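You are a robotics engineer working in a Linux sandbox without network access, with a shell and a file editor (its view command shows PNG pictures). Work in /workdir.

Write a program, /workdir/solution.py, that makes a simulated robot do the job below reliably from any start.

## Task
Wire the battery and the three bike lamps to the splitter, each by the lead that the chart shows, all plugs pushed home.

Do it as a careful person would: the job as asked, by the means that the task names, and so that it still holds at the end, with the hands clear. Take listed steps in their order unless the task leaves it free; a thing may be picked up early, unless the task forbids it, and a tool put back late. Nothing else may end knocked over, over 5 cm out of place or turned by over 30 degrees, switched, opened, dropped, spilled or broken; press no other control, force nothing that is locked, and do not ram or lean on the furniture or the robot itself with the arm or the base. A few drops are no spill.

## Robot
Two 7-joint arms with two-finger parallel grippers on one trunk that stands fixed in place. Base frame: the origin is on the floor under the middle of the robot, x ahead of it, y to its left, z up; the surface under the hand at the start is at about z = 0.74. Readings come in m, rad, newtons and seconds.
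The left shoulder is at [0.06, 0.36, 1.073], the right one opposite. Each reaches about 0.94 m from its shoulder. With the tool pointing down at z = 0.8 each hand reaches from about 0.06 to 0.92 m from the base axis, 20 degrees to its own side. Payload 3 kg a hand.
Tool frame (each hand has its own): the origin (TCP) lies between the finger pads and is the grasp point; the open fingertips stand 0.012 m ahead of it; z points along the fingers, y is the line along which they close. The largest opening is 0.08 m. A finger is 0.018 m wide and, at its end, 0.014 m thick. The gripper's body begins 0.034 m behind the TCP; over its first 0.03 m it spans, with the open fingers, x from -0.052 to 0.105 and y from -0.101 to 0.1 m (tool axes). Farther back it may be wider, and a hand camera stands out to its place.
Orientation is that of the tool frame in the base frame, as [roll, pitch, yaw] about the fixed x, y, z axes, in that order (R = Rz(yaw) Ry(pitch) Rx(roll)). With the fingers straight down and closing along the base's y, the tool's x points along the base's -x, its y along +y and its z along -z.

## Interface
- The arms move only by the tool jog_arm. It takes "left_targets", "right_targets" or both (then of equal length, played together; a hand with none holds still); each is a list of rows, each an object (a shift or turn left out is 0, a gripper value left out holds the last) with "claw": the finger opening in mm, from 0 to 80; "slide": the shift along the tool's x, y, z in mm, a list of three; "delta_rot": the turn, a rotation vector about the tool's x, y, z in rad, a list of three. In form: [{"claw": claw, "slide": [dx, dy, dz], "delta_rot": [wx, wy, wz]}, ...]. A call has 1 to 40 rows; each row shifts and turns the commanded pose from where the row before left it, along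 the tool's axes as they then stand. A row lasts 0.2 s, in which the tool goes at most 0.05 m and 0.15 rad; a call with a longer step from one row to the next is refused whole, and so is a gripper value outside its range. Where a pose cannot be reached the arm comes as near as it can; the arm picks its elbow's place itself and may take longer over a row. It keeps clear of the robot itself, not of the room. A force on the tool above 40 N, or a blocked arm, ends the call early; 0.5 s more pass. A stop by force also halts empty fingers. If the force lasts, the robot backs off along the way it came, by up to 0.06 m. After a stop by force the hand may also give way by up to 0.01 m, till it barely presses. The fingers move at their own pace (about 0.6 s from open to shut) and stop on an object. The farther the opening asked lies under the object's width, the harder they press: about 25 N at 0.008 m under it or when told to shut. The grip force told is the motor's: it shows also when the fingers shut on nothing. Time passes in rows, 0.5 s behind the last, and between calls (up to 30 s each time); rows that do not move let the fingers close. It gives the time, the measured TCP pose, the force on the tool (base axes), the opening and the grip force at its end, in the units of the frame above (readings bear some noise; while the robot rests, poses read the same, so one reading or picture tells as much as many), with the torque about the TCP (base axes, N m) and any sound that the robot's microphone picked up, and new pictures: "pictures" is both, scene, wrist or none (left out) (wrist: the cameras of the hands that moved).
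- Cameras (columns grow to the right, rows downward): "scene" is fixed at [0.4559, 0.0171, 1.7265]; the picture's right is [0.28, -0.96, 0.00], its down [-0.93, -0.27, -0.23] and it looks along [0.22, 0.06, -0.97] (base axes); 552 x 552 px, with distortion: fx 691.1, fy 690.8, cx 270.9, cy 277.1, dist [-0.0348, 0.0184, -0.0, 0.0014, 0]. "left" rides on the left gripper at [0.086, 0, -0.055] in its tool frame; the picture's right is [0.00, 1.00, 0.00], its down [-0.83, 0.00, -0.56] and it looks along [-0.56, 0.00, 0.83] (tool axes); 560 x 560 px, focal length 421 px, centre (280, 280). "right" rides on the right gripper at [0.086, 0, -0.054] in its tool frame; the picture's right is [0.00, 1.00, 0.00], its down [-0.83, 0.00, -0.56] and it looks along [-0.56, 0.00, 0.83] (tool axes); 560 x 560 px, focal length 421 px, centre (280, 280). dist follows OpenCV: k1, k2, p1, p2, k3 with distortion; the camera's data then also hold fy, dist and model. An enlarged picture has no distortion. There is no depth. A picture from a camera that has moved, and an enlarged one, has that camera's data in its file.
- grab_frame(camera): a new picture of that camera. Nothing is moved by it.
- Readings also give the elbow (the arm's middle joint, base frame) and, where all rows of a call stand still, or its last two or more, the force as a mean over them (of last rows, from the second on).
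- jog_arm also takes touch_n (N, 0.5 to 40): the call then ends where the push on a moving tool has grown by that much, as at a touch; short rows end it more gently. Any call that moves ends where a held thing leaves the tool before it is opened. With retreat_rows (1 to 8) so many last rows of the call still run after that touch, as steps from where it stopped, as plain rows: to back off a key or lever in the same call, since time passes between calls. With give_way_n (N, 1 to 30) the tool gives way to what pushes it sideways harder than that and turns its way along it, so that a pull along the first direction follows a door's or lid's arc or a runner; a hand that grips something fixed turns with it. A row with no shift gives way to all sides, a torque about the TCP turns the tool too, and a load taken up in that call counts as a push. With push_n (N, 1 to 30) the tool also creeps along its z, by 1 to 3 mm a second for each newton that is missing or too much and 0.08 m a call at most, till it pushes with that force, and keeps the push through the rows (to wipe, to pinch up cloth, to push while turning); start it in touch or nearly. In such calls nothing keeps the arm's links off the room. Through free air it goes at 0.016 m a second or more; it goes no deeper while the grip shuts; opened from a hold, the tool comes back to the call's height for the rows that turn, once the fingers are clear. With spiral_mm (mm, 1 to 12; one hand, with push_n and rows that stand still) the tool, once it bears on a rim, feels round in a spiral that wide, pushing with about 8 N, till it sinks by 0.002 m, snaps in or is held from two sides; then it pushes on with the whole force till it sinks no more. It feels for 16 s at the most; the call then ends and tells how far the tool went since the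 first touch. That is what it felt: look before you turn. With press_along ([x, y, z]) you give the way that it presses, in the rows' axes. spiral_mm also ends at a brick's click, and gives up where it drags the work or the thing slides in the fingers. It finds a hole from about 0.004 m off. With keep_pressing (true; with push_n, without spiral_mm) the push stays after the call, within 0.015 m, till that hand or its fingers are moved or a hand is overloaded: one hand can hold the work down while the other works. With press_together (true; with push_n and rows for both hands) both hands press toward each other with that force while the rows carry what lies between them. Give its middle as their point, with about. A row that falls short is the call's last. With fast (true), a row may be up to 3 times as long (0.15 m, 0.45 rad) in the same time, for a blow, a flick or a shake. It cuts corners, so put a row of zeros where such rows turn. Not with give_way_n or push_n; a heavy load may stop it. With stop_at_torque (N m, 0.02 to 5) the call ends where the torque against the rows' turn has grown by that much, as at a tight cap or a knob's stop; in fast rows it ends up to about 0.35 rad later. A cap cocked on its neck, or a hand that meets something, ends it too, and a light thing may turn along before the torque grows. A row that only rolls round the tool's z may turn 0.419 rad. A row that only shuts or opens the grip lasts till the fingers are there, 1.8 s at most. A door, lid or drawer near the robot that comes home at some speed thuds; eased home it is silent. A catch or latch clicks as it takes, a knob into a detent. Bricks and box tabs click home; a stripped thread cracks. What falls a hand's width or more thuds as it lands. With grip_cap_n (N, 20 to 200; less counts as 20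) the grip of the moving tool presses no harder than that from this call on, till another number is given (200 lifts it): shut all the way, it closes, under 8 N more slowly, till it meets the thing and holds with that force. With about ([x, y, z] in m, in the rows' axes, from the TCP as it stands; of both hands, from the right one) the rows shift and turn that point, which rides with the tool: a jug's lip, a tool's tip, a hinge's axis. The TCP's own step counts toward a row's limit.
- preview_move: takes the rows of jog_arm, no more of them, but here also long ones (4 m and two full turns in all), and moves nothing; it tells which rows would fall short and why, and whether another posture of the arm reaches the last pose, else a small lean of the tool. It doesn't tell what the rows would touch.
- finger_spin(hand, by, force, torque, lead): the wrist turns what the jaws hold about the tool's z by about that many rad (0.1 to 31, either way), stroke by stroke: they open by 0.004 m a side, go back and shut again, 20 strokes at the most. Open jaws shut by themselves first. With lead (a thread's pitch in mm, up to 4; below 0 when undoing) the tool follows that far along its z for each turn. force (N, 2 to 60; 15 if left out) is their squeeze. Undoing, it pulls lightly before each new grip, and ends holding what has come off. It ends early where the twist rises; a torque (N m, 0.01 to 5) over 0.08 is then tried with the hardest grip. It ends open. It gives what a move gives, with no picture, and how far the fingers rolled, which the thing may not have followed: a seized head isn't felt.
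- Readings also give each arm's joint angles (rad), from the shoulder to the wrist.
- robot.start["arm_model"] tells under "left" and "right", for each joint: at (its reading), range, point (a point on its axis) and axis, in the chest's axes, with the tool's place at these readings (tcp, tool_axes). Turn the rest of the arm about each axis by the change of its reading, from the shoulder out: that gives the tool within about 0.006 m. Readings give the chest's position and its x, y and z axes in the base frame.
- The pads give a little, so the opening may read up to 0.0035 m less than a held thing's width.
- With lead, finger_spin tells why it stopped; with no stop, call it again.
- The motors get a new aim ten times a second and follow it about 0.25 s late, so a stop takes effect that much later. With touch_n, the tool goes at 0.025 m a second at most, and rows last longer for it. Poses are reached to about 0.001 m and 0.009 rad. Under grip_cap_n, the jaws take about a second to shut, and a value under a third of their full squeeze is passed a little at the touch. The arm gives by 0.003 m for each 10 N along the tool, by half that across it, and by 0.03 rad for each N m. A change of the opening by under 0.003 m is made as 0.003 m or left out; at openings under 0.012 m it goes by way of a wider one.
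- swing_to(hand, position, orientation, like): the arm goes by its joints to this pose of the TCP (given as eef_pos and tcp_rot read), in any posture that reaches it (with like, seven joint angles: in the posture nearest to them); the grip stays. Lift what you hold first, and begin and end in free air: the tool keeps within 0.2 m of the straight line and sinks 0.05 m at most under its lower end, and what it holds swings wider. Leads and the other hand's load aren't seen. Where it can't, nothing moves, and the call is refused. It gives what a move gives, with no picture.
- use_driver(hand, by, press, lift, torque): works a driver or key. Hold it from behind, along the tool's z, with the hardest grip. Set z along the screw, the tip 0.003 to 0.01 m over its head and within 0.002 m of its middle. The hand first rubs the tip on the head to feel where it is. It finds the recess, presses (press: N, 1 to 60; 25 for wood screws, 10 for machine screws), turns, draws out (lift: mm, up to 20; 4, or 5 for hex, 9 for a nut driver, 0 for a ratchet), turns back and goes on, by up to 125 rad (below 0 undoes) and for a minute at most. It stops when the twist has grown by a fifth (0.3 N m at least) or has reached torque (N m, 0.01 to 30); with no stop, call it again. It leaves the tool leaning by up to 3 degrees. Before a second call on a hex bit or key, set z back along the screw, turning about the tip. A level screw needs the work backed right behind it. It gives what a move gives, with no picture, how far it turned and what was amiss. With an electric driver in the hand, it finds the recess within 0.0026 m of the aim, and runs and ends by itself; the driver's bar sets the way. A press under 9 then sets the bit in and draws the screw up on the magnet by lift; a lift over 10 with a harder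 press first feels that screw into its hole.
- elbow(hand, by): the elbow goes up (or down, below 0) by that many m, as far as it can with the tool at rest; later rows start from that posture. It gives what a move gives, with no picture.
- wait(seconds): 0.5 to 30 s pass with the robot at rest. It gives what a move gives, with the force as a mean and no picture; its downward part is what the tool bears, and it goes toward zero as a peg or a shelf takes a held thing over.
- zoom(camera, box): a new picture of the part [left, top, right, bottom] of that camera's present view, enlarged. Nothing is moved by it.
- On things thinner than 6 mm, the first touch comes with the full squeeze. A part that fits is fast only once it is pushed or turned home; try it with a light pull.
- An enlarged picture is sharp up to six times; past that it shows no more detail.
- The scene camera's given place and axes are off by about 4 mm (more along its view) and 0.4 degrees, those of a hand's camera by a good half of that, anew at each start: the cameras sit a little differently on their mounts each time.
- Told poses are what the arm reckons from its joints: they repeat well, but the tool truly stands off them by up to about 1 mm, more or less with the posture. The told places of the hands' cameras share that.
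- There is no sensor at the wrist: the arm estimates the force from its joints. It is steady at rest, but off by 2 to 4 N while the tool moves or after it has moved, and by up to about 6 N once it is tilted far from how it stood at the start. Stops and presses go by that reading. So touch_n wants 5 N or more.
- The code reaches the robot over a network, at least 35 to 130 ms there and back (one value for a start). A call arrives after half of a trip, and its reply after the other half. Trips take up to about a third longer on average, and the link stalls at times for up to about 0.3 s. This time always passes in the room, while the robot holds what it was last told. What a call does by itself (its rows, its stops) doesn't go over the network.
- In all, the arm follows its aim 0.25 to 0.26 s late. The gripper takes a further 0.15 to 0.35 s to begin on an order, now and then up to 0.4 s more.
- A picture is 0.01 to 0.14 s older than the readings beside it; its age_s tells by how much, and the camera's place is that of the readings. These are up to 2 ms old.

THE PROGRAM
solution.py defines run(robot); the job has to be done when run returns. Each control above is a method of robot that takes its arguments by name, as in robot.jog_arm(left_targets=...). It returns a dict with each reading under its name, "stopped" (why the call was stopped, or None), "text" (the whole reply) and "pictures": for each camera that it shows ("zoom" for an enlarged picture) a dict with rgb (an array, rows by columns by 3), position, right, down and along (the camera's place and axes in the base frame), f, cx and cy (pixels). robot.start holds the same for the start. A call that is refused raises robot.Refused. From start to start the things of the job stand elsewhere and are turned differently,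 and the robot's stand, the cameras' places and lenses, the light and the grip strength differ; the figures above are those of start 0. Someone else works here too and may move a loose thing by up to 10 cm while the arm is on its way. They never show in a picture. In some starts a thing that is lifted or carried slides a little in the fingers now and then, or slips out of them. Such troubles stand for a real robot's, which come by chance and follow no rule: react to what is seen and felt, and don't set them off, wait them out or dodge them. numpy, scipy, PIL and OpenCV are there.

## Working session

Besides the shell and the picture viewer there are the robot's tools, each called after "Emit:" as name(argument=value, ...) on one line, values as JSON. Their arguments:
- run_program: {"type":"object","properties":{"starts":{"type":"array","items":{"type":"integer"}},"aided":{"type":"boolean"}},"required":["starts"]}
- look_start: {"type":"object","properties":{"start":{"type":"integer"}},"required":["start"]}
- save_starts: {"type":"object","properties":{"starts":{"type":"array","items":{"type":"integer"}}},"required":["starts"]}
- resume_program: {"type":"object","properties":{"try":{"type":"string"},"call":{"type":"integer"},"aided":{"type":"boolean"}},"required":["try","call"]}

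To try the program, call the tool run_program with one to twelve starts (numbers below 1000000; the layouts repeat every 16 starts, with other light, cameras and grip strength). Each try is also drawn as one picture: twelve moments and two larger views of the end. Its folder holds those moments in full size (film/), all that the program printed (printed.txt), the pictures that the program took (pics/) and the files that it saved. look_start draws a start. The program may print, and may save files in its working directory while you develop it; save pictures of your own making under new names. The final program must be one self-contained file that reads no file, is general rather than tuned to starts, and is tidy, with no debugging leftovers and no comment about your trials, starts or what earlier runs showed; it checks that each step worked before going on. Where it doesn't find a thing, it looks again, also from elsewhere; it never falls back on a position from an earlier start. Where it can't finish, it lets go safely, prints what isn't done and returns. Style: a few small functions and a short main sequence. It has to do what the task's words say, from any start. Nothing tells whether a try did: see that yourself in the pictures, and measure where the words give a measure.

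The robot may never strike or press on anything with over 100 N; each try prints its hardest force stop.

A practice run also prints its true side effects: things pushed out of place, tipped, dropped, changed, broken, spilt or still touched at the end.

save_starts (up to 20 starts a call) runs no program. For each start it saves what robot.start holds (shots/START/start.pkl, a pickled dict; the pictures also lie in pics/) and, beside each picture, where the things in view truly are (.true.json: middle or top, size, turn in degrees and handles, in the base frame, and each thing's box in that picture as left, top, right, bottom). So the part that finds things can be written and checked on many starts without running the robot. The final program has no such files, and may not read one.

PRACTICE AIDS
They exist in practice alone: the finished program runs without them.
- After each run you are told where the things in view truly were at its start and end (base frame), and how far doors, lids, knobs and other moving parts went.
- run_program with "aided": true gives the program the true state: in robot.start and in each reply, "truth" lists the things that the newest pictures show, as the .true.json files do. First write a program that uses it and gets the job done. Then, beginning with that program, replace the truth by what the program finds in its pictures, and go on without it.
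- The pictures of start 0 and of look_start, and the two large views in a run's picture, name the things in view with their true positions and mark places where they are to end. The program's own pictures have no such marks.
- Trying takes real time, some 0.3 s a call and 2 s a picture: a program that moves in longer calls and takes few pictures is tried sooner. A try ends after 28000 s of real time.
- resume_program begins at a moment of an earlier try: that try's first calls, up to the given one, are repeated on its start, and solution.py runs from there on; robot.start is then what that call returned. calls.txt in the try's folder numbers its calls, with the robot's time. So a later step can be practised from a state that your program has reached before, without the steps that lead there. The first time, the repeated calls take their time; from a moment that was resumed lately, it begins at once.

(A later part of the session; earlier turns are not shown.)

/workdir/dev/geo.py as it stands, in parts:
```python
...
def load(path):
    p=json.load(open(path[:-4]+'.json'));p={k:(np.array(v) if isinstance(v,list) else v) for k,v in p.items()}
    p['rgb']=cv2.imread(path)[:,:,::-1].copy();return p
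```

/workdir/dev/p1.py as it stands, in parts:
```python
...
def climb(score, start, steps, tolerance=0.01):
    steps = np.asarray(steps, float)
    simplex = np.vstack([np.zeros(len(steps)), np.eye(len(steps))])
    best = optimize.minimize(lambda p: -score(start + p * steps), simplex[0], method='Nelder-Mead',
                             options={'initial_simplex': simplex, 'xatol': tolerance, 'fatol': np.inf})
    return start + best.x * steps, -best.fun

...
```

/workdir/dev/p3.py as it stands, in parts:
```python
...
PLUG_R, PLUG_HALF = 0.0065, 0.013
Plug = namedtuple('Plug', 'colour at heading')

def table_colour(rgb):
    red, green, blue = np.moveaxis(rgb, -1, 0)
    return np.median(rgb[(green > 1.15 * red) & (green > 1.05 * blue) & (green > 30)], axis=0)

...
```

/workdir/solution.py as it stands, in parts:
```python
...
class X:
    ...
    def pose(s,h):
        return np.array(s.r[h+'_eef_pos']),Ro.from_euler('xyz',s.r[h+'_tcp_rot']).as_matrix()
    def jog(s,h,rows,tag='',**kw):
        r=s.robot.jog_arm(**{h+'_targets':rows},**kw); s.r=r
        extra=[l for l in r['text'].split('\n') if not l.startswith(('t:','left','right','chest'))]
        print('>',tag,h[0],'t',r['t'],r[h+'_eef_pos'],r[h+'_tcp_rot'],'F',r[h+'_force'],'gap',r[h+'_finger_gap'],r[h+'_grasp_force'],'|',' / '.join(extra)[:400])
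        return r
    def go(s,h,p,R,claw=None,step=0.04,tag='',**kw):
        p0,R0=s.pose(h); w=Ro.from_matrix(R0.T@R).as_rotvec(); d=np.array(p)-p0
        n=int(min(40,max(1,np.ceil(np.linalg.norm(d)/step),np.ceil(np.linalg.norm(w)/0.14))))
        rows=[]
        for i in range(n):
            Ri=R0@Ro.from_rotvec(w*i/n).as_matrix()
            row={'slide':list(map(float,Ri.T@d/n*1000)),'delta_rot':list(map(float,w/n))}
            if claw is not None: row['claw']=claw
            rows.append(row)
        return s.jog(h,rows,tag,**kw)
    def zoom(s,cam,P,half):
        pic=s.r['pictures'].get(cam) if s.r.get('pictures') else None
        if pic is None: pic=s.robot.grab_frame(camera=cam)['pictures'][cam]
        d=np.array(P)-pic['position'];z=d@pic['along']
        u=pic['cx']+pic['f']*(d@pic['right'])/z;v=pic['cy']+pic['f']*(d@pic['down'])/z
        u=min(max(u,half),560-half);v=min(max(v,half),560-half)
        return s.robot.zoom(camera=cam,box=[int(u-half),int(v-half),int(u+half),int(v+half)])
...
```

View /tmp/m.png

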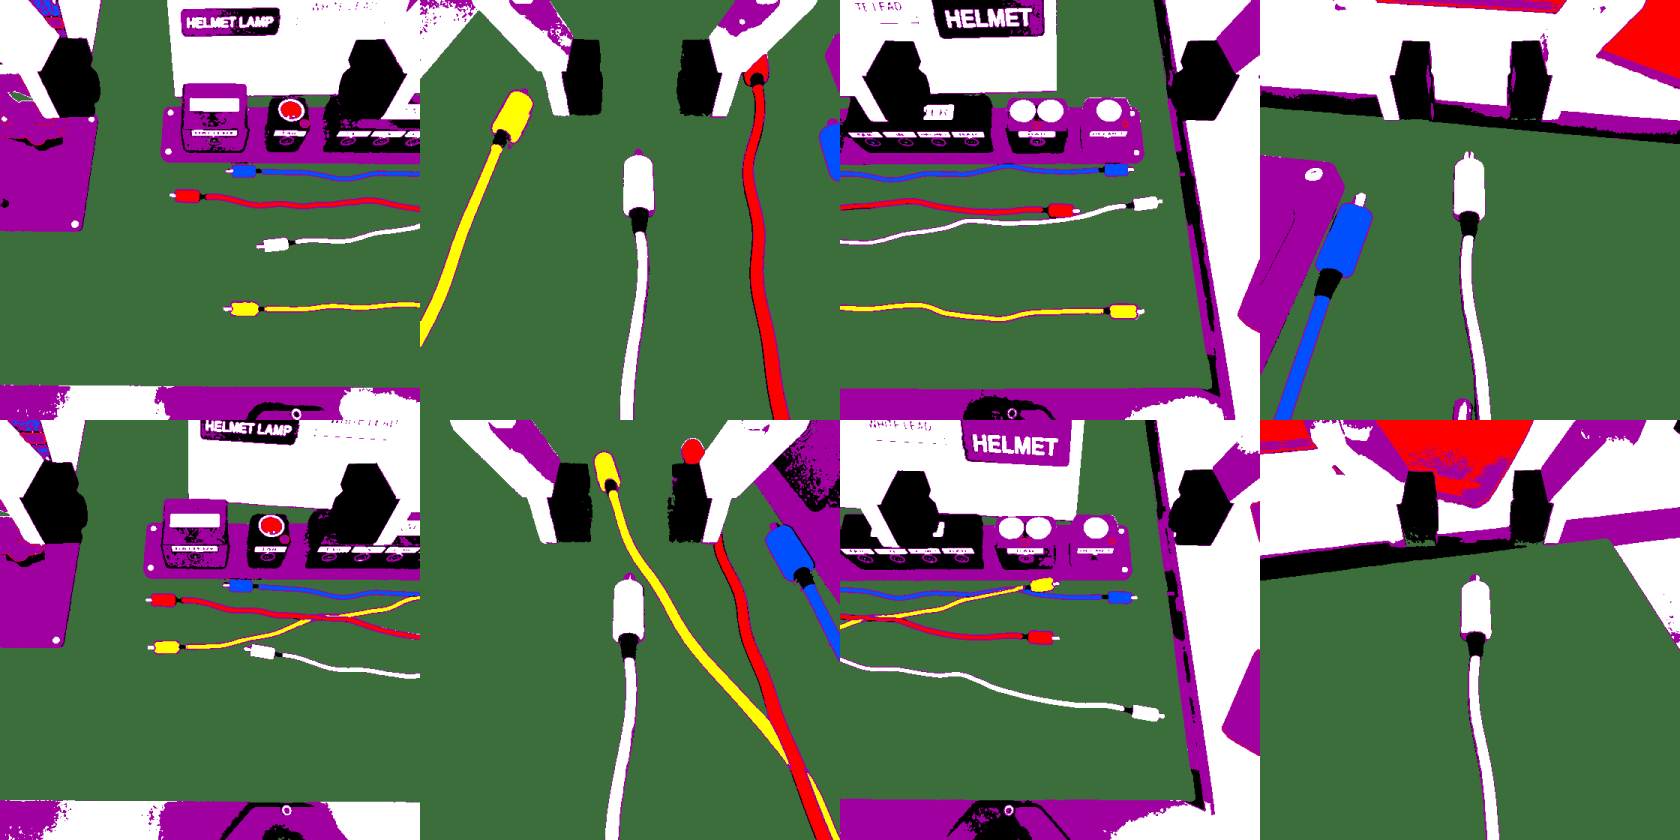

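```bash
cd /workdir; cat > dev/main.py <<'E'
"""Wires the battery and the three lamps to the splitter.

The hand is too wide to come down on a plug near the units, so the leads are first laid out in
lanes in front of the board. Then each lead is plugged in, and all plugs are checked by eye.
Once the board is found, all is reckoned in its frame: the origin is on the table under the middle
of the splitter's face, x points into the face and y to the left. A pose is (x, y, z, yaw, tilt).
"""
from collections import namedtuple

import cv2
import numpy as np
from scipy import ndimage, optimize
from scipy.spatial.transform import Rotation

SIDE = {'left': 1, 'right': -1}
SOCKETS = {'battery': 0.212, 'tail lamp': 0.128, 'TAIL': 0.057, 'IN': 0.019,
           'HELMET': -0.019, 'BAR': -0.057, 'bar lamp': -0.133, 'helmet lamp': -0.212}
CHART = {'red': ('IN', 'battery'), 'yellow': ('TAIL', 'tail lamp'),
         'blue': ('BAR', 'bar lamp'), 'white': ('HELMET', 'helmet lamp')}
SOCKET_Z = 0.042
PLUG_RADIUS, PLUG_HALF, PIN = 0.0065, 0.013, 0.009
LEAD_LENGTH = 0.40
FINGERTIP = 0.012
PAD_EDGES = [((8.6, 9.0, 7.5), (8.8, 9.1, -4.5), (0, 1, 0)),  # mm: two ends, and the way out of the pad
             ((7.3, 7.8, -6.0), (-6.7, 7.7, -5.9), (0, 1, 0)),
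             ((-8.15, 1.5, -5.9), (-8.15, 6.5, -5.9), (-0.6, 0, -0.8)),
             ((7.3, 2.0, 11.1), (7.3, 7.0, 11.1), (0.6, 0, 0.8))]
GRID = np.stack(np.meshgrid(np.arange(-0.36, -0.0065, 0.001), np.arange(-0.42, 0.52, 0.001), 0.004,
                            indexing='ij'), -1)[:, :, 0]

Plug = namedtuple('Plug', 'colour at heading')
Table = namedtuple('Table', 'plugs paint clutter front')
Grip = namedtuple('Grip', 'hand pose opening')


class Trouble(Exception):
    """A step did not go as planned."""


def note(*words):
    pass


# ---------------------------------------------------------------- geometry and pictures

def direction(heading, pitch=0.0):
    return np.array([np.cos(heading) * np.cos(pitch), np.sin(heading) * np.cos(pitch), np.sin(pitch)])


def tool_axes(yaw, tilt):
    return Rotation.from_euler('yz', [np.pi - tilt, yaw]).as_matrix()


def wrist_yaw(hand, yaw):
    """The same heading, counted within the turn that this wrist has."""
    middle = -SIDE[hand] * np.radians(58)
    return (yaw - middle + np.pi) % (2 * np.pi) - np.pi + middle


def climb(score, start, steps, tolerance=0.03):
    """The nearby maximum of score, and its value."""
    simplex = np.vstack([np.zeros(len(steps)), np.eye(len(steps))])
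    best = optimize.minimize(lambda p: -score(start + p * steps), simplex[0], method='Nelder-Mead',
                             options={'initial_simplex': simplex, 'xatol': tolerance, 'fatol': np.inf})
    return start + best.x * steps, -best.fun


def lattice(*ranges):
    return np.stack(np.meshgrid(*ranges), -1).reshape(-1, len(ranges))


class View:
    """A picture, with its camera moved by shift and placed in the frame (origin, axes)."""

    def __init__(self, picture, origin, axes, shift):
        told = np.array([picture['right'], picture['down'], picture['along']])
        self.axes = told @ axes
        self.eye = (picture['position'] + shift @ told - origin) @ axes
        self.f, self.centre = picture['f'], np.array([picture['cx'], picture['cy']]) - 0.5
        self.rgb = picture['rgb'].astype(np.float32)

    def sample(self, image, points):
        """The image's values where these points appear; nan outside it."""
        local = (points - self.eye) @ self.axes.T
        pixels = (self.centre + self.f * local[..., :2] / np.maximum(local[..., 2:], 1e-3)).astype(np.float32)
        values = cv2.remap(image, pixels.reshape(-1, *pixels.shape[-2:]), None, cv2.INTER_LINEAR, borderValue=np.nan)
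        return values.reshape(points.shape[:-1])

    def shade(self, blur):
        return cv2.GaussianBlur(np.log(self.rgb.mean(axis=2) + 10), (0, 0), blur)

    def table_colour(self):
        red, green, blue = np.moveaxis(self.rgb, -1, 0)
        return np.median(self.rgb[(green > 1.15 * red) & (green > 1.05 * blue) & (green > 30)], axis=0)

    def masks(self, table_colour):
        """Where each colour shows, judged against the table's own colour."""
        image = cv2.GaussianBlur(self.rgb, (0, 0), 0.7) / table_colour + 0.02
        level = image[..., 1]
        warm, cool = image[..., 0] / level, image[..., 2] / level
        masks = {'red': (warm > 2.2) & (cool > 0.8) & (cool < 1.6),
                 'yellow': (warm > 1.3) & (warm < 2.3) & (cool < 0.52),
                 'blue': (warm < 1.2) & (cool > 1.7),
                 'white': (warm > 1.14) & (warm < 1.6) & (cool > 0.95) & (cool < 1.45) & (level > 0.9),
                 'black': (warm > 1.1) & (warm < 1.9) & (cool > 0.95) & (cool < 1.7) & (level < 0.5),
                 'table': (abs(warm - 1) < 0.13) & (abs(cool - 1) < 0.16)}
        return {name: mask.astype(np.float32) for name, mask in masks.items()}


# ---------------------------------------------------------------- the robot

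class Arms:
    """The robot, with its poses and pictures given in the board's frame."""

    def __init__(self, robot):
        self.robot, self.reply = robot, robot.start
        self.origin, self.axes = np.zeros(3), np.eye(3)
        self.shift = {hand: np.zeros(3) for hand in SIDE}
        self.table_colour = {}

    def tool(self, hand):
        return (np.array(self.reply[hand + '_eef_pos']),
                Rotation.from_euler('xyz', self.reply[hand + '_tcp_rot']).as_matrix())

    def pose(self, hand):
        at, axes = self.tool(hand)
        axes = self.axes.T @ axes
        yaw = wrist_yaw(hand, np.arctan2(-axes[0, 1], axes[1, 1]))
        return np.r_[(at - self.origin) @ self.axes, yaw, np.arcsin(-axes[2, 0])]

    def gap(self, hand):
        return self.reply[hand + '_finger_gap']

    def view(self, hand):
        return View(self.reply['pictures'][hand], self.origin, self.axes, self.shift[hand])

    def stretch(self, hand, pose):
        """How far this pose is from the shoulder, along the floor."""
        return np.linalg.norm((self.origin + self.axes @ pose[:3])[:2] - (0.06, 0.36 * SIDE[hand]))

    def rows(self, hand, path, step):
        rows, last, axes = [], self.pose(hand), self.axes.T @ self.tool(hand)[1]
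        for goal in np.array(path, float):
            count = 1 + int(max(np.linalg.norm((goal - last)[:3]) / step, np.linalg.norm((goal - last)[3:]) / 0.135))
            for pose in np.linspace(last, goal, count + 1)[1:]:
                turned = tool_axes(*pose[3:])
                rows.append({'slide': ((pose - last)[:3] @ axes * 1000).tolist(),
                             'delta_rot': Rotation.from_matrix(axes.T @ turned).as_rotvec().tolist()})
                last, axes = pose, turned
        return rows

    def jog(self, rows, **options):
        self.reply = self.robot.jog_arm(**{hand + '_targets': own for hand, own in rows.items()}, **options)
        return self.reply['stopped']

    def move(self, paths, step=0.04, opening=None, look=False):
        """Takes each hand through its poses; opening goes to the first hand."""
        rows = {hand: self.rows(hand, path, step) for hand, path in paths.items()}
        count = max(len(own) for own in rows.values())
        rows = {hand: own + [{}] * (count - len(own)) for hand, own in rows.items()}
        if opening is not None:
            rows[next(iter(rows))][0]['claw'] = opening * 1000
        for first in range(0, count, 40):
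            pictures = 'wrist' if look and first + 40 >= count else 'none'
            if self.jog({hand: own[first:first + 40] for hand, own in rows.items()}, pictures=pictures):
                raise Trouble(self.reply['stopped'])
        for hand, path in paths.items():
            miss = self.pose(hand) - path[-1]
            if np.linalg.norm(miss[:3]) > 0.005 or np.linalg.norm(miss[3:]) > 0.05:
                raise Trouble(f'the {hand} hand fell short')

    def grip(self, hand, opening, **options):
        self.jog({hand: [{'claw': opening * 1000}]}, **options)

    def touch_down(self, hand, pose):
        """Lowers the hand slowly until the fingertips touch; gives the height of the tool there."""
        self.jog({hand: self.rows(hand, [at_height(pose, FINGERTIP - 0.005)], 0.003)}, touch_n=6)
        return self.pose(hand)[2]


def at_height(pose, z):
    return np.r_[pose[:2], z, pose[3:]]


def aside(hand):
    """The path that takes the other hand out of this one's way."""
    other = 'right' if hand == 'left' else 'left'
    return {other: [(-0.22, 0.5 * SIDE[other], 0.3, 0, 0)]}


# ---------------------------------------------------------------- finding the board

def camera_shift(arms, hand):
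    """How far the hand's camera sits off its told place, from where it sees the finger pads."""
    view = View(arms.reply['pictures'][hand], *arms.tool(hand), np.zeros(3))
    edges = np.vstack([np.linspace(a, b, 12) for a, b, _ in PAD_EDGES]) / 1000 + (0, arms.gap(hand) / 2, 0)
    out = 0.0003 * np.repeat([edge[2] for edge in PAD_EDGES], 12, axis=0)
    inside, outside = (np.vstack([points, points * (1, -1, 1)]) for points in (edges - out, edges + out))

    def contrast(shade, shift):
        step = view.sample(shade, outside - shift) - view.sample(shade, inside - shift)
        return np.nan_to_num(np.clip(step, -0.2, 0.6)).mean(axis=-1)

    shifts, sharp = lattice(*[np.arange(-0.0077, 0.008, 0.0007)] * 3), view.shade(0.8)
    rough = shifts[contrast(view.shade(2.0), shifts[:, None]).argmax()]
    return view.axes @ climb(lambda shift: contrast(sharp, shift), rough, [0.0004] * 3)[0]


def face_contrast(view, shade, boards, sockets, light, darks):
    """For boards (x, y, z, yaw): how much brighter the spots 'light' round each socket are than 'darks'."""
    x, y, z, yaw = np.moveaxis(boards[..., None, :], -1, 0)

    def brightness(spots):
        across, up = np.add.outer(sockets, spots[:, 0]).ravel(), np.tile(spots[:, 1], len(sockets))
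        return view.sample(shade, np.stack([x - np.sin(yaw) * across, y + np.cos(yaw) * across, z + SOCKET_Z + up], -1))

    step = brightness(light) - np.max([brightness(dark) for dark in darks], axis=0)
    return np.nan_to_num(np.clip(step, -0.3, 0.7)).mean(axis=-1)


def search_labels(views, table_z):
    """The board's rough place, from its row of white labels."""
    light, *darks = (lattice(np.linspace(-0.015, 0.015, 5), up) for up in (0.016, 0.002, -0.016, 0.027))
    sockets, shades, best = np.array(list(SOCKETS.values())), [view.shade(2.0) for view in views], (-1, None)
    for yaw in np.radians(np.arange(-12, 12.1, 1.5)):
        boards = lattice(np.arange(0.5, 0.9, 0.005), np.arange(-0.25, 0.3, 0.008), table_z, yaw)
        scores = sum(face_contrast(v, s, boards, sockets, light, darks) for v, s in zip(views, shades))
        best = max(best, (scores.max(), tuple(boards[scores.argmax()])))
    return np.array(best[1]), best[0]


def fit_rings(view, board, sockets):
    """The board's exact place, from the metal rings of these sockets."""
    around = np.linspace(0, 2 * np.pi, 24, endpoint=False)
    light, *darks = (radius * np.c_[np.cos(around), np.sin(around)] for radius in (0.0076, 0.0054, 0.0096))
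    shade, near = view.shade(1.2), np.arange(-4, 5)

    def score(boards):
        return face_contrast(view, shade, boards, sockets, light, darks)

    boards = board + lattice(near * 0.0015, near * 0.002, near * 0.002, near * 0.006)
    return climb(score, boards[score(boards).argmax()], [0.001, 0.001, 0.001, 0.004])


def find_board(arms):
    """Calibrates the hands' cameras and sets the frame on the board."""
    shifts = [[camera_shift(arms, hand) for hand in SIDE]]

    def look(paths):
        arms.move(paths, look=True)
        shifts.append([camera_shift(arms, hand) for hand in SIDE])
        arms.shift = dict(zip(SIDE, np.median(shifts, axis=0)))
        return [arms.view(hand) for hand in SIDE]

    for ahead, apart in ((0.45, 0.2), (0.38, 0.17), (0.52, 0.24)):
        board, score = search_labels(look({hand: [(ahead, apart * side, 1.05, 0, 0)] for hand, side in SIDE.items()}), 0.74)
        if score < 0.25:
            continue
        axes = Rotation.from_euler('z', board[3]).as_matrix()
        views = look({hand: [np.r_[board[:3] + axes @ (-0.13, 0.15 * side, 0.16), board[3], 0.26]] for hand, side in SIDE.items()})
        halves = np.array(list(SOCKETS.values())).reshape(2, 4)
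        fits, scores = zip(*(fit_rings(view, board, half) for view, half in zip(views, halves)))
        note('board', board, score, fits, scores, arms.shift)
        if min(scores) > 0.15:
            left, right = (fit[:3] + half.mean() * direction(fit[3] + np.pi / 2) for fit, half in zip(fits, halves))
            yaw = np.arctan2(right[0] - left[0], left[1] - right[1])
            arms.origin, arms.axes = (left + right) / 2, Rotation.from_euler('z', yaw).as_matrix()
            return
    raise Trouble('the board was not found')


# ---------------------------------------------------------------- finding the leads

def outline(eye, at, axis, grow):
    """Points on the outline of a plug's body as seen from eye, grown by so much."""
    side = np.cross(axis, at - eye)
    side /= np.linalg.norm(side)
    over = np.cross(axis, side) * np.sign((at - eye) @ axis)
    radius, half = PLUG_RADIUS + grow, PLUG_HALF + grow
    run, front = np.linspace(-0.011, 0.012, 8)[:, None], np.linspace(-1.2, 1.2, 9)[:, None]
    rear = np.c_[[-1.15, -1.0, -0.85, 0.85, 1.0, 1.15]]
    return at + np.vstack([run * axis + radius * side, run * axis - radius * side,
                           half * axis + radius * (np.sin(front) * side + np.cos(front) * over),
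                           (0.0005 - half) * axis + (radius - 0.0005) * (np.sin(rear) * side - np.cos(rear) * over)])


def fit_plug(view, masks, colour, at, headings):
    """The plug of this colour near that place, and how well it fits (0 to 1)."""
    blur = 0.0007 * view.f / np.linalg.norm(at - view.eye)
    paint, black = (cv2.GaussianBlur(masks[name], (0, 0), blur) for name in (colour, 'black'))

    def score(guess, band):
        middle, axis = np.r_[guess[:2], at[2]], direction(guess[2])
        edge = view.sample(paint, outline(view.eye, middle, axis, -band)) - view.sample(paint, outline(view.eye, middle, axis, band))
        sleeve = view.sample(black, middle - np.outer([0.018, 0.020, 0.022], axis))
        behind, ahead = (view.sample(paint, middle + np.outer([0.026, 0.028, 0.030], way * axis)) for way in (-1, 1))
        return np.nan_to_num(0.7 * edge.mean() + 0.2 * sleeve.mean() + 0.1 * (behind - ahead).mean())

    guesses = sorted((np.r_[at[:2], heading] for heading in headings), key=lambda guess: -score(guess, 0.003))
    rough = max((climb(lambda guess: score(guess, 0.003), start, [0.003, 0.003, 0.15], 0.1) for start in guesses[:4]),
                key=lambda result: result[1])[0]
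    fine = climb(lambda guess: score(guess, 0.001), rough, [0.0007, 0.0007, 0.04])[0]
    return Plug(colour, np.r_[fine[:2], at[2]], fine[2]), score(fine, 0.002)


def loose_plugs(view, masks, colour, flat):
    """Fits a plug wherever the flat map of this colour is too thick for a cable."""
    cores, count = ndimage.label(ndimage.distance_transform_edt(flat) > 4.2)
    cores = [GRID[cores == index + 1] for index in range(count)]
    return [fit_plug(view, masks, colour, np.r_[core.mean(axis=0)[:2], PLUG_RADIUS], np.arange(16) * np.pi / 8)
            for core in cores if 12 < len(core) < 500]


def table_top(green):
    """The map's cells that belong to the table."""
    green = cv2.morphologyEx(green.astype(np.uint8), cv2.MORPH_OPEN, np.ones((9, 9)))
    return cv2.fillConvexPoly(np.zeros_like(green), cv2.convexHull(cv2.findNonZero(green)), 1) > 0


def survey(arms, plugged, nudge=0.0):
    """Looks down with both hands: the loose plugs, and maps of the leads and of all that lies on the table."""
    paths = {hand: [(-0.15 - nudge, (0.18 + nudge) * side, 0.285 + nudge, 0, -0.26)] for hand, side in SIDE.items()}
    arms.move(paths, look=True)
    views = {hand: arms.view(hand) for hand in SIDE}
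    arms.table_colour = {hand: view.table_colour() for hand, view in views.items()}
    masks = {hand: view.masks(arms.table_colour[hand]) for hand, view in views.items()}
    flat = {hand: {name: views[hand].sample(mask, GRID) for name, mask in masks[hand].items()} for hand in SIDE}
    by_left = np.isnan(flat['right']['table']) | (GRID[..., 1] > 0) & ~np.isnan(flat['left']['table'])
    joined = {name: np.where(by_left, flat['left'][name], flat['right'][name]) > 0.5 for name in flat['left']}
    top = table_top(joined['table'])
    plugs = {}
    for colour, sockets in CHART.items():
        fits = [fit for hand in SIDE for fit in loose_plugs(views[hand], masks[hand], colour, (flat[hand][colour] > 0.5) & top)]
        plugs[colour] = []
        for plug, score in sorted(fits, key=lambda fit: -fit[1] + 0.1 * abs(fit[0].at[1])):
            if score > 0.5 and all(np.linalg.norm(plug.at - other.at) > 0.012 for other in plugs[colour]):
                plugs[colour].append(plug)
        plugs[colour] = sorted(plugs[colour][:len(set(sockets) - plugged)], key=lambda plug: plug.at[1])
    clutter = ~joined['table'] & ndimage.binary_erosion(top, iterations=4, border_value=1)
    table = Table(plugs, {colour: joined[colour] & top for colour in CHART}, clutter, GRID[top[:, 420], 0, 0].min())
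    note('table', table)
    return table


# ---------------------------------------------------------------- choosing grips

def patch(at, heading, along, across):
    """Points, one to the square millimetre, of a rectangle that lies at this place and heading."""
    local = lattice(np.arange(*along, 0.001), np.arange(*across, 0.001))
    return at[:2] + local @ np.array([direction(heading)[:2], direction(heading + np.pi / 2)[:2]])


def covered(flat, points):
    """How many of the points fall on set cells of a map."""
    return ndimage.map_coordinates(flat.astype(np.uint8), (points - GRID[0, 0, :2]).T * 1000, order=0).sum()


def hand_fits(pose, plugged):
    """Whether the hand's body and camera, down at the table, miss the units and the plugs in them."""
    body = np.vstack([patch(pose, pose[3], (-0.025, 0.025), (-0.101, 0.101)),
                      patch(pose, pose[3], (-0.106, 0), (-0.02, 0.02))])
    return body[:, 0].max() < -0.004 and not any(
        np.any((body[:, 0] > -0.034) & (abs(body[:, 1] - SOCKETS[name]) < 0.01)) for name in plugged)


def fingers_fit(table, colour, at, heading, radius, opening):
    """Whether the open fingers come down on bare table, with no other lead between them."""
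    reach = opening / 2 + 0.0145
    beside = sum(covered(table.clutter, patch(at, heading, (-0.01, 0.01), across))
                 for across in ((radius + 0.0035, reach), (-reach, -radius - 0.0035)))
    between = patch(at, heading, (-0.01, 0.01), (-radius - 0.003, radius + 0.003))
    return beside + sum(covered(flat, between) for other, flat in table.paint.items() if other != colour) < 12


def plan_grip(arms, table, plugged, colour, at, heading, radius, goal):
    """A grip across the lead at this spot by the hand that best reaches it and the goal, or None."""
    opening = 2 * radius + 0.009
    for skew in np.radians([0, 10, -10, 20, -20]):
        if hand_fits(np.r_[at, heading + skew], plugged) and fingers_fit(table, colour, at, heading + skew, radius, opening):
            stretch = {hand: max(arms.stretch(hand, at), arms.stretch(hand, goal)) for hand in SIDE}
            for hand in sorted(SIDE, key=stretch.get):
                yaw = wrist_yaw(hand, heading + skew)
                if stretch[hand] < 0.79 and -3.75 < SIDE[hand] * yaw < 1.85:
                    return Grip(hand, np.r_[at[:2], FINGERTIP, yaw, 0], opening)
    return None


def plug_grip(arms, table, plugged, plug, goal):
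    at = plug.at - 0.002 * direction(plug.heading)
    return plan_grip(arms, table, plugged, plug.colour, at, plug.heading, PLUG_RADIUS, goal)


def cable_spots(table, plugged, plug):
    """Places on the plug's cable that lie on the table, nearest first, with the heading toward the plug."""
    cells = GRID[table.paint[plug.colour]]
    ends = [(other.at, 0.035) for other in table.plugs[plug.colour]]
    ends += [((0, SOCKETS[name], 0), 0.14) for name in plugged & set(CHART[plug.colour])]
    for cell in sorted(cells[::12], key=lambda cell: np.linalg.norm(cell - plug.at)):
        near = cells[np.linalg.norm(cells - cell, axis=1) < 0.011]
        if len(near) > 50 and all(np.linalg.norm(cell - end) > distance for end, distance in ends):
            at = near.mean(axis=0)
            axis = np.linalg.svd(near - at, full_matrices=False)[2][0]
            axis *= np.sign(axis @ (plug.at - at))
            yield at, np.arctan2(axis[1], axis[0])


def cable_grip(arms, table, plugged, plug, goal):
    grips = (plan_grip(arms, table, plugged, plug.colour, at, heading, 0.0025, goal)
             for at, heading in cable_spots(table, plugged, plug))
    return next(filter(None, grips), None)


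def rake_spot(table, plugged, plug):
    """Where shut fingers fit between the board and the lead, as near to its plug as may be, or None."""
    spots = [(plug.at - 0.008 * direction(plug.heading), 0.0065)]
    spots += [(at, 0.0025) for at, _ in cable_spots(table, plugged, plug) if at[0] > -0.11]
    wired = [flat for colour, flat in table.paint.items() if plugged & set(CHART[colour])]
    for at, radius in spots:
        for behind in (0.016, 0.012, 0.009, 0.006):
            start = np.r_[min(at[0] + radius + behind, -0.0175), at[1]]
            clear = covered(table.clutter, patch(start, 0, (-0.005, 0.009), (-0.015, 0.015))) < 12
            path = patch(start, 0, (-0.125 - start[0], 0.01), (-0.02, 0.02))
            if clear and start[0] - at[0] > radius + 0.005 and not any(covered(flat, path) > 12 for flat in wired) and (
                    start[0] < -0.05 or all(abs(SOCKETS[name] - at[1]) > 0.115 for name in plugged)):
                return start
    return None


# ---------------------------------------------------------------- handling the leads

def rake(arms, start):
    """Draws what lies in front of this spot away from the board with shut fingers."""
    hand = min(SIDE, key=lambda hand: arms.stretch(hand, np.r_[start, 0]))
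    pose = np.r_[start, 0.03, 0, 0.21]
    note('rake', hand, start)
    arms.move({hand: [at_height(pose, 0.11), pose], **aside(hand)}, opening=0)
    height = arms.touch_down(hand, pose)
    note('touch', height)
    end = np.r_[-0.108, start[1] * 0.93, height + 0.0005, 0, 0.21]
    arms.move({hand: [at_height(pose, end[2]), end, end + (0.006, 0, 0.003, 0, 0), end + (0.006, 0, 0.06, 0, 0)]}, step=0.012, look=True)


def take(arms, grip, width):
    """Comes down at the grip and shuts on something of that width; gives the table's height as felt."""
    arms.move({grip.hand: [at_height(grip.pose, 0.022)]}, step=0.02)
    height = arms.touch_down(grip.hand, grip.pose)
    note('touch', height)
    if height > FINGERTIP + 0.005:
        raise Trouble('the fingers came down on something')
    arms.move({grip.hand: [at_height(grip.pose, height + 0.0006)]})
    arms.grip(grip.hand, 0, pictures='wrist')
    note('gap', arms.gap(grip.hand))
    if not width - 0.0036 < arms.gap(grip.hand) < width + 0.001:
        raise Trouble('the grip missed')
    return height - FINGERTIP


def pick_plug(arms, grip, plug):
    """Looks at the plug from close by and grips it; gives its middle in the tool's axes."""
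    hand = grip.hand
    arms.move({hand: [at_height(grip.pose, 0.065)], **aside(hand)}, opening=grip.opening, look=True)
    view = arms.view(hand)
    seen, score = fit_plug(view, view.masks(arms.table_colour[hand]), plug.colour, plug.at, [plug.heading])
    note('hover', plug, seen, score)
    if score < 0.6 or np.linalg.norm(seen.at - plug.at) > 0.008:
        raise Trouble('the plug is no longer there')
    floor = take(arms, grip._replace(pose=grip.pose + np.r_[seen.at - plug.at, seen.heading - plug.heading, 0]), 2 * PLUG_RADIUS)
    pose = arms.pose(hand)
    return np.array([(pose[:3] - seen.at) @ direction(pose[3]), 0, pose[2] - floor - PLUG_RADIUS]), floor


def within_reach(path, colour, plugged, length):
    """The path, drawn in where a lead of this length that is plugged in at its other end would go taut."""
    path = np.array(path, float)
    for name in plugged & set(CHART[colour]):
        mouth = np.array([-0.04, SOCKETS[name], SOCKET_Z])
        away = path[:, :3] - mouth
        path[:, :3] = mouth + away * np.minimum(1, (length - 0.08) / np.linalg.norm(away, axis=1))[:, None]
    return path


def let_go(arms, hand):
    arms.grip(hand, max(arms.gap(hand) + 0.008, 0.014))
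    pose = arms.pose(hand)
    arms.move({hand: [at_height(pose, max(pose[2], 0.11))]})


def lay_down(arms, hand, colour, plugged, place, overhang):
    """Lays the held lead down so that its plug, overhang beyond the fingers, points outward at place."""
    start, side = arms.pose(hand), np.sign(place[1])
    yaw = wrist_yaw(hand, side * np.pi / 2)
    height = 0.04 + min(overhang, 0.12)
    above = np.r_[place[0], place[1] - side * min(overhang, 0.025), height, yaw, 0]
    down = np.r_[place[0], place[1] - side * overhang, FINGERTIP + 0.002, yaw, 0]
    path = [at_height(start, height), above, down]
    if not all(hand_fits(pose, plugged) for pose in np.linspace(start, above, 6)):
        path = [at_height(start, max(height, 0.06)), at_height(above, max(height, 0.06)), down]
    arms.move({hand: within_reach(path, colour, plugged, LEAD_LENGTH - overhang)}, step=0.025)
    let_go(arms, hand)


def bring(arms, table, plugged, plug, place):
    """One move that gets a plug to, or nearer to, a clear place."""
    grip = plug_grip(arms, table, plugged, plug, place)
    note('bring', plug, place, grip)
    if grip:
        pick_plug(arms, grip, plug)
        return lay_down(arms, grip.hand, plug.colour, plugged, place, 0)
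    grip = cable_grip(arms, table, plugged, plug, place)
    start = rake_spot(table, plugged, plug) if plug.at[0] > -0.11 else None
    overhang = np.linalg.norm(grip.pose[:2] - plug.at[:2]) if grip else np.inf
    if start is not None and np.linalg.norm(start - plug.at[:2]) + 0.04 < overhang:
        return rake(arms, start)
    if not grip:
        raise Trouble(f'no hold on the {plug.colour} lead')
    note('cable grip', grip, overhang)
    arms.move({grip.hand: [at_height(grip.pose, 0.065)], **aside(grip.hand)}, opening=grip.opening)
    take(arms, grip, 0.0045)
    lay_down(arms, grip.hand, plug.colour, plugged, place, overhang)


def plug_in(arms, grip, plug, name, plugged):
    """Carries a plug to the socket and pushes it home."""
    hand = grip.hand
    held, floor = pick_plug(arms, grip, plug)
    home = np.r_[held[0] - PLUG_HALF, SOCKETS[name], SOCKET_Z + floor + held[2], 0, 0]
    start, ready = arms.pose(hand), home - (PIN + 0.004, 0, 0, 0, 0)
    clear = np.r_[start[0] - 0.05, 0.7 * start[1] + 0.3 * home[1], 0.12, 0.6 * start[3], 0]
    path = [at_height(start, 0.05), clear, ready + (-0.03, 0, 0.05, 0, 0), ready - (0.015, 0, 0, 0, 0)]
    arms.move({hand: within_reach(path, plug.colour, plugged, LEAD_LENGTH)}, step=0.025, look=True)
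    arms.robot.zoom(camera=hand, box=[190, 340, 370, 520])
    arms.move({hand: [ready]}, step=0.01)
    arms.jog({hand: [{}] * 3}, push_n=22, spiral_mm=6, press_along=[-1, 0, 0])
    note('pushed', name, held, floor, arms.pose(hand) - home, arms.reply['text'].split('chest axes')[1].split('\n')[1:])
    if 'snap' not in arms.reply['text']:
        arms.move({hand: [ready - (0.01, 0, 0, 0, 0)]}, step=0.01)
        raise Trouble(f'the {plug.colour} plug did not go into {name}')
    let_go(arms, hand)
    plugged.add(name)


def recover(arms, plugged):
    """After trouble: sets down what a hand still holds, away from the board, and lifts both hands."""
    for hand in SIDE:
        pose = arms.pose(hand)
        try:
            if arms.reply[hand + '_grasp_force'] > 5 and arms.gap(hand) > 0.001 and pose[2] > 0.025:
                pose[0] = min(pose[0], -0.14)
                arms.move({hand: [pose, at_height(pose, 0.025)]}, step=0.02)
                arms.touch_down(hand, pose)
            if pose[2] < 0.2:
                let_go(arms, hand)
        except Trouble as trouble:
            note('recover', trouble)


# ---------------------------------------------------------------- the job

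def misplaced(arms, table, places):
    """The plugs that are not yet in their lanes, each with its place; the farthest from the board first."""
    last = max(places, key=lambda colour: places[colour][0])
    todo = []
    for colour, plugs in table.plugs.items():
        for plug, side in zip(plugs, (-1, 1) if len(plugs) == 2 else [np.sign(plug.at[1]) for plug in plugs]):
            place = places[colour] * (1, side, 1)
            in_lane = abs(plug.at[0] - place[0]) < 0.014 and side * plug.at[1] > 0.165
            if not (in_lane or colour == last) or not plug_grip(arms, table, set(), plug, place):
                todo.append((plug, place))
    return sorted(todo, key=lambda entry: entry[0].at[0])


def lay_out(arms):
    """Spreads the leads in lanes clear of the board; gives each lead's place, the nearest lane first."""
    table = survey(arms, set())
    order = sorted(CHART, key=lambda colour: -GRID[table.paint[colour]][:, 0].mean())
    lanes = np.linspace(-0.122, max(table.front + 0.027, -0.26), len(order))
    places = {colour: np.array([lane, 0.197, PLUG_RADIUS]) for colour, lane in zip(order, lanes)}
    for _ in range(24):
        todo = misplaced(arms, table, places)
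        if not todo:
            break
        try:
            bring(arms, table, set(), *todo[0])
        except Trouble as trouble:
            note('trouble', trouble)
            recover(arms, set())
        table = survey(arms, set())
    return places


def wire(arms, colour, place, plugged):
    """Plugs a lead in: its far end into the splitter, then its near end into the battery or lamp."""
    side = np.sign(SOCKETS[CHART[colour][1]])
    for _ in range(8):
        free = [name for name in CHART[colour] if name not in plugged]
        if not free:
            return
        table = survey(arms, plugged)
        if not table.plugs[colour]:
            continue
        plug = min(table.plugs[colour], key=lambda plug: side * plug.at[1])
        try:
            grip = plug_grip(arms, table, plugged, plug, np.array([-0.015, SOCKETS[free[0]], 0]))
            note('wire', plug, free, grip)
            if grip:
                plug_in(arms, grip, plug, free[0], plugged)
            else:
                bring(arms, table, plugged, plug, place * (1, side if len(free) == 1 else -side, 1))
        except Trouble as trouble:
            note('trouble', trouble)
            recover(arms, plugged)


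def run(robot):
    arms, plugged = Arms(robot), set()
    find_board(arms)
    for colour, place in lay_out(arms).items():
        wire(arms, colour, place, plugged)
    survey(arms, plugged)
    print('not plugged:', sorted(set(SOCKETS) - plugged))
E
cat > dev/dbg.py <<'E'

# ---- development wrapper
import pickle as _pickle, traceback as _tb
np.set_printoptions(precision=4, suppress=True, linewidth=200)
_S = {'t': 0, 'n': 0, 'k': 0}
_LOG = []
def note(*words):
    if words[0] == 'table':
        t = words[1]
        im = np.full(t.clutter.shape + (3,), (60, 100, 60), np.uint8); im[t.clutter] = (20, 20, 20)
        for c, v in (('red', (0, 0, 255)), ('yellow', (0, 230, 255)), ('blue', (255, 120, 0)), ('white', (255, 255, 255))): im[t.paint[c]] = v
        for ps in t.plugs.values():
            for p in ps:
                a = ((p.at - GRID[0, 0])[:2] * 1000)[::-1]; b = a + 30 * direction(p.heading)[1::-1]
                cv2.line(im, tuple(map(int, a)), tuple(map(int, b)), (255, 0, 255), 1)
        im = im[::-1, ::-1].copy()[:300, 100:840]
        cv2.putText(im, f"{_S['k']} t={_S['t']:.0f} call {_S['n']}", (5, 292), 0, 0.6, (0, 255, 255), 2)
        cv2.imwrite(f"map{_S['k']:02d}.png", im)
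        words = ('map', _S['k'], ' '.join(f"{p.colour[0]}({p.at[0]*1000:.0f},{p.at[1]*1000:.0f},{(np.degrees(p.heading)+180)%360-180:.0f})" for ps in t.plugs.values() for p in ps))
        _S['k'] += 1
    with open('notes.txt', 'a') as f: print(f"[{_S['t']:.0f}s #{_S['n']}]", *words, file=f)
class _Spy:
    def __init__(self, robot): self._r = robot; self.start = robot.start; self.Refused = robot.Refused
    def __getattr__(self, name):
        def call(**kw):
            r = getattr(self._r, name)(**kw)
            _S['n'] += 1; _S['t'] = r.get('t', _S['t'])
            _LOG.append((name, kw, {k: (v if k != 'pictures' else {c: {a: b for a, b in p.items() if a != 'rgb'} for c, p in (v or {}).items()}) for k, v in r.items()}))
            return r
        return call
_run, _init = run, Arms.__init__
def _keep(self, robot): _init(self, robot); _S['arms'] = self
Arms.__init__ = _keep
def run(robot):
    try: _run(_Spy(robot))
    except Exception: note(_tb.format_exc()); print('CRASH', _tb.format_exc()[-300:])
    a = _S['arms']
    _pickle.dump({'log': _LOG, 'origin': a.origin, 'axes': a.axes, 'shift': a.shift, 'table_colour': a.table_colour}, open('log.pkl', 'wb'))
E
cat > dev/t6.py <<'E'
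import sys;sys.path.insert(0,'/workdir/dev')
import main as M, pickle, glob, numpy as np, time
np.set_printoptions(precision=3,suppress=True,linewidth=170)
from scipy.spatial.transform import Rotation
print(np.round(M.tool_axes(0,0.2),2),np.round(M.tool_axes(1.57,0),2))
for f in sorted(glob.glob('/workdir/runs/004*/log.pkl')):
    L=pickle.load(open(f,'rb'))
    class R: start=L[0]
    a=M.Arms(R);it=iter(L)
    def mv(*x,**k): a.reply=next(it)
    a.move=mv
    t=time.time();M.find_board(a);t1=time.time();T=M.survey(a,set());t2=time.time()
    print(a.origin,a.axes[1,0],T.front,round(t1-t,1),round(t2-t1,1),[np.round(r['left_joint angles'],2)[[0,2,6]] for r in L[3:4]])
    order=sorted(M.CHART,key=lambda c:-M.GRID[T.paint[c]][:,0].mean());places={c:np.array([l,.197,.0065]) for c,l in zip(order,np.linspace(-.122,-.23,4))}
    if f[-9] in '13':
      for p,pl in M.misplaced(a,T,places):
        t=time.time();g=M.plug_grip(a,T,set(),p,pl);c=M.cable_grip(a,T,set(),p,pl);print('  ',p.colour,p.at[:2],g and g.hand,c and c.pose[:2],M.rake_spot(T,set(),p),round(time.time()-t,1))
E
python3 dev/t6.py; cat dev/main.py dev/dbg.py > solution.py
```

```text
[[-0.98  0.    0.2 ]
 [ 0.    1.    0.  ]
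 [-0.2   0.   -0.98]] [[-0. -1.  0.]
 [-1.  0.  0.]
 [-0.  0. -1.]]
[0.662 0.03  0.74 ] 0.0024436865981702295 -0.2589999999999999 2.0 0.8 [array([ 0.42, -0.04,  2.03])]
   yellow [-0.186 -0.224] right [-0.185 -0.181] [-0.163 -0.216] 0.0
   yellow [-0.185  0.18 ] left [-0.184  0.144] [-0.162  0.172] 0.0
   white [-0.115  0.141] left [-0.109  0.107] [-0.091  0.133] 0.0
   red [-0.072 -0.159] None None [-0.049 -0.151] 0.1
   white [-0.063 -0.26 ] None [-0.102  0.027] [-0.042 -0.252] 0.1
   red [-0.054  0.243] None None [-0.032  0.235] 0.1
   blue [-0.021  0.175] None None [-0.018  0.064] 0.2
   blue [-0.019 -0.228] None None [-0.018  0.038] 0.2
[ 0.613 -0.02   0.741] 0.004024216263439988 -0.2599999999999999 2.1 0.8 [array([ 0.88, -0.27,  2.06])]
[0.612 0.029 0.74 ] 0.0035586589682262706 -0.2599999999999999 2.0 0.8 [array([0.35, 0.06, 1.86])]
   white [-0.175 -0.265] right [-0.167 -0.228] [-0.151 -0.257] 0.0
   white [-0.104  0.136] None [-0.11  0.1 ] [-0.091  0.1  ] 0.0
   yellow [-0.099  0.247] None None [-0.076  0.239] 0.1
   red [-0.087 -0.15 ] None None [-0.064 -0.142] 0.1
   red [-0.039  0.253] None None [-0.018  0.245] 0.1
   blue [-0.035 -0.248] None None [-0.019 -0.24 ] 0.1
   blue [-0.019  0.158] None None [-0.018  0.056] 0.1
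   yellow [-0.017 -0.152] None None [-0.018 -0.055] 0.1
[0.762 0.079 0.741] -0.0013566509874889615 -0.2599999999999999 2.0 0.8 [array([ 0.32, -0.08,  1.65])]
[ 0.611 -0.021  0.74 ] 0.005953300069510155 -0.2589999999999999 2.0 0.8 [array([ 1.11, -0.41,  2.06])]
[ 0.613 -0.02   0.741] 0.0022529557257153967 -0.2579999999999999 2.0 0.8 [array([0.42, 0.06, 1.85])]
```

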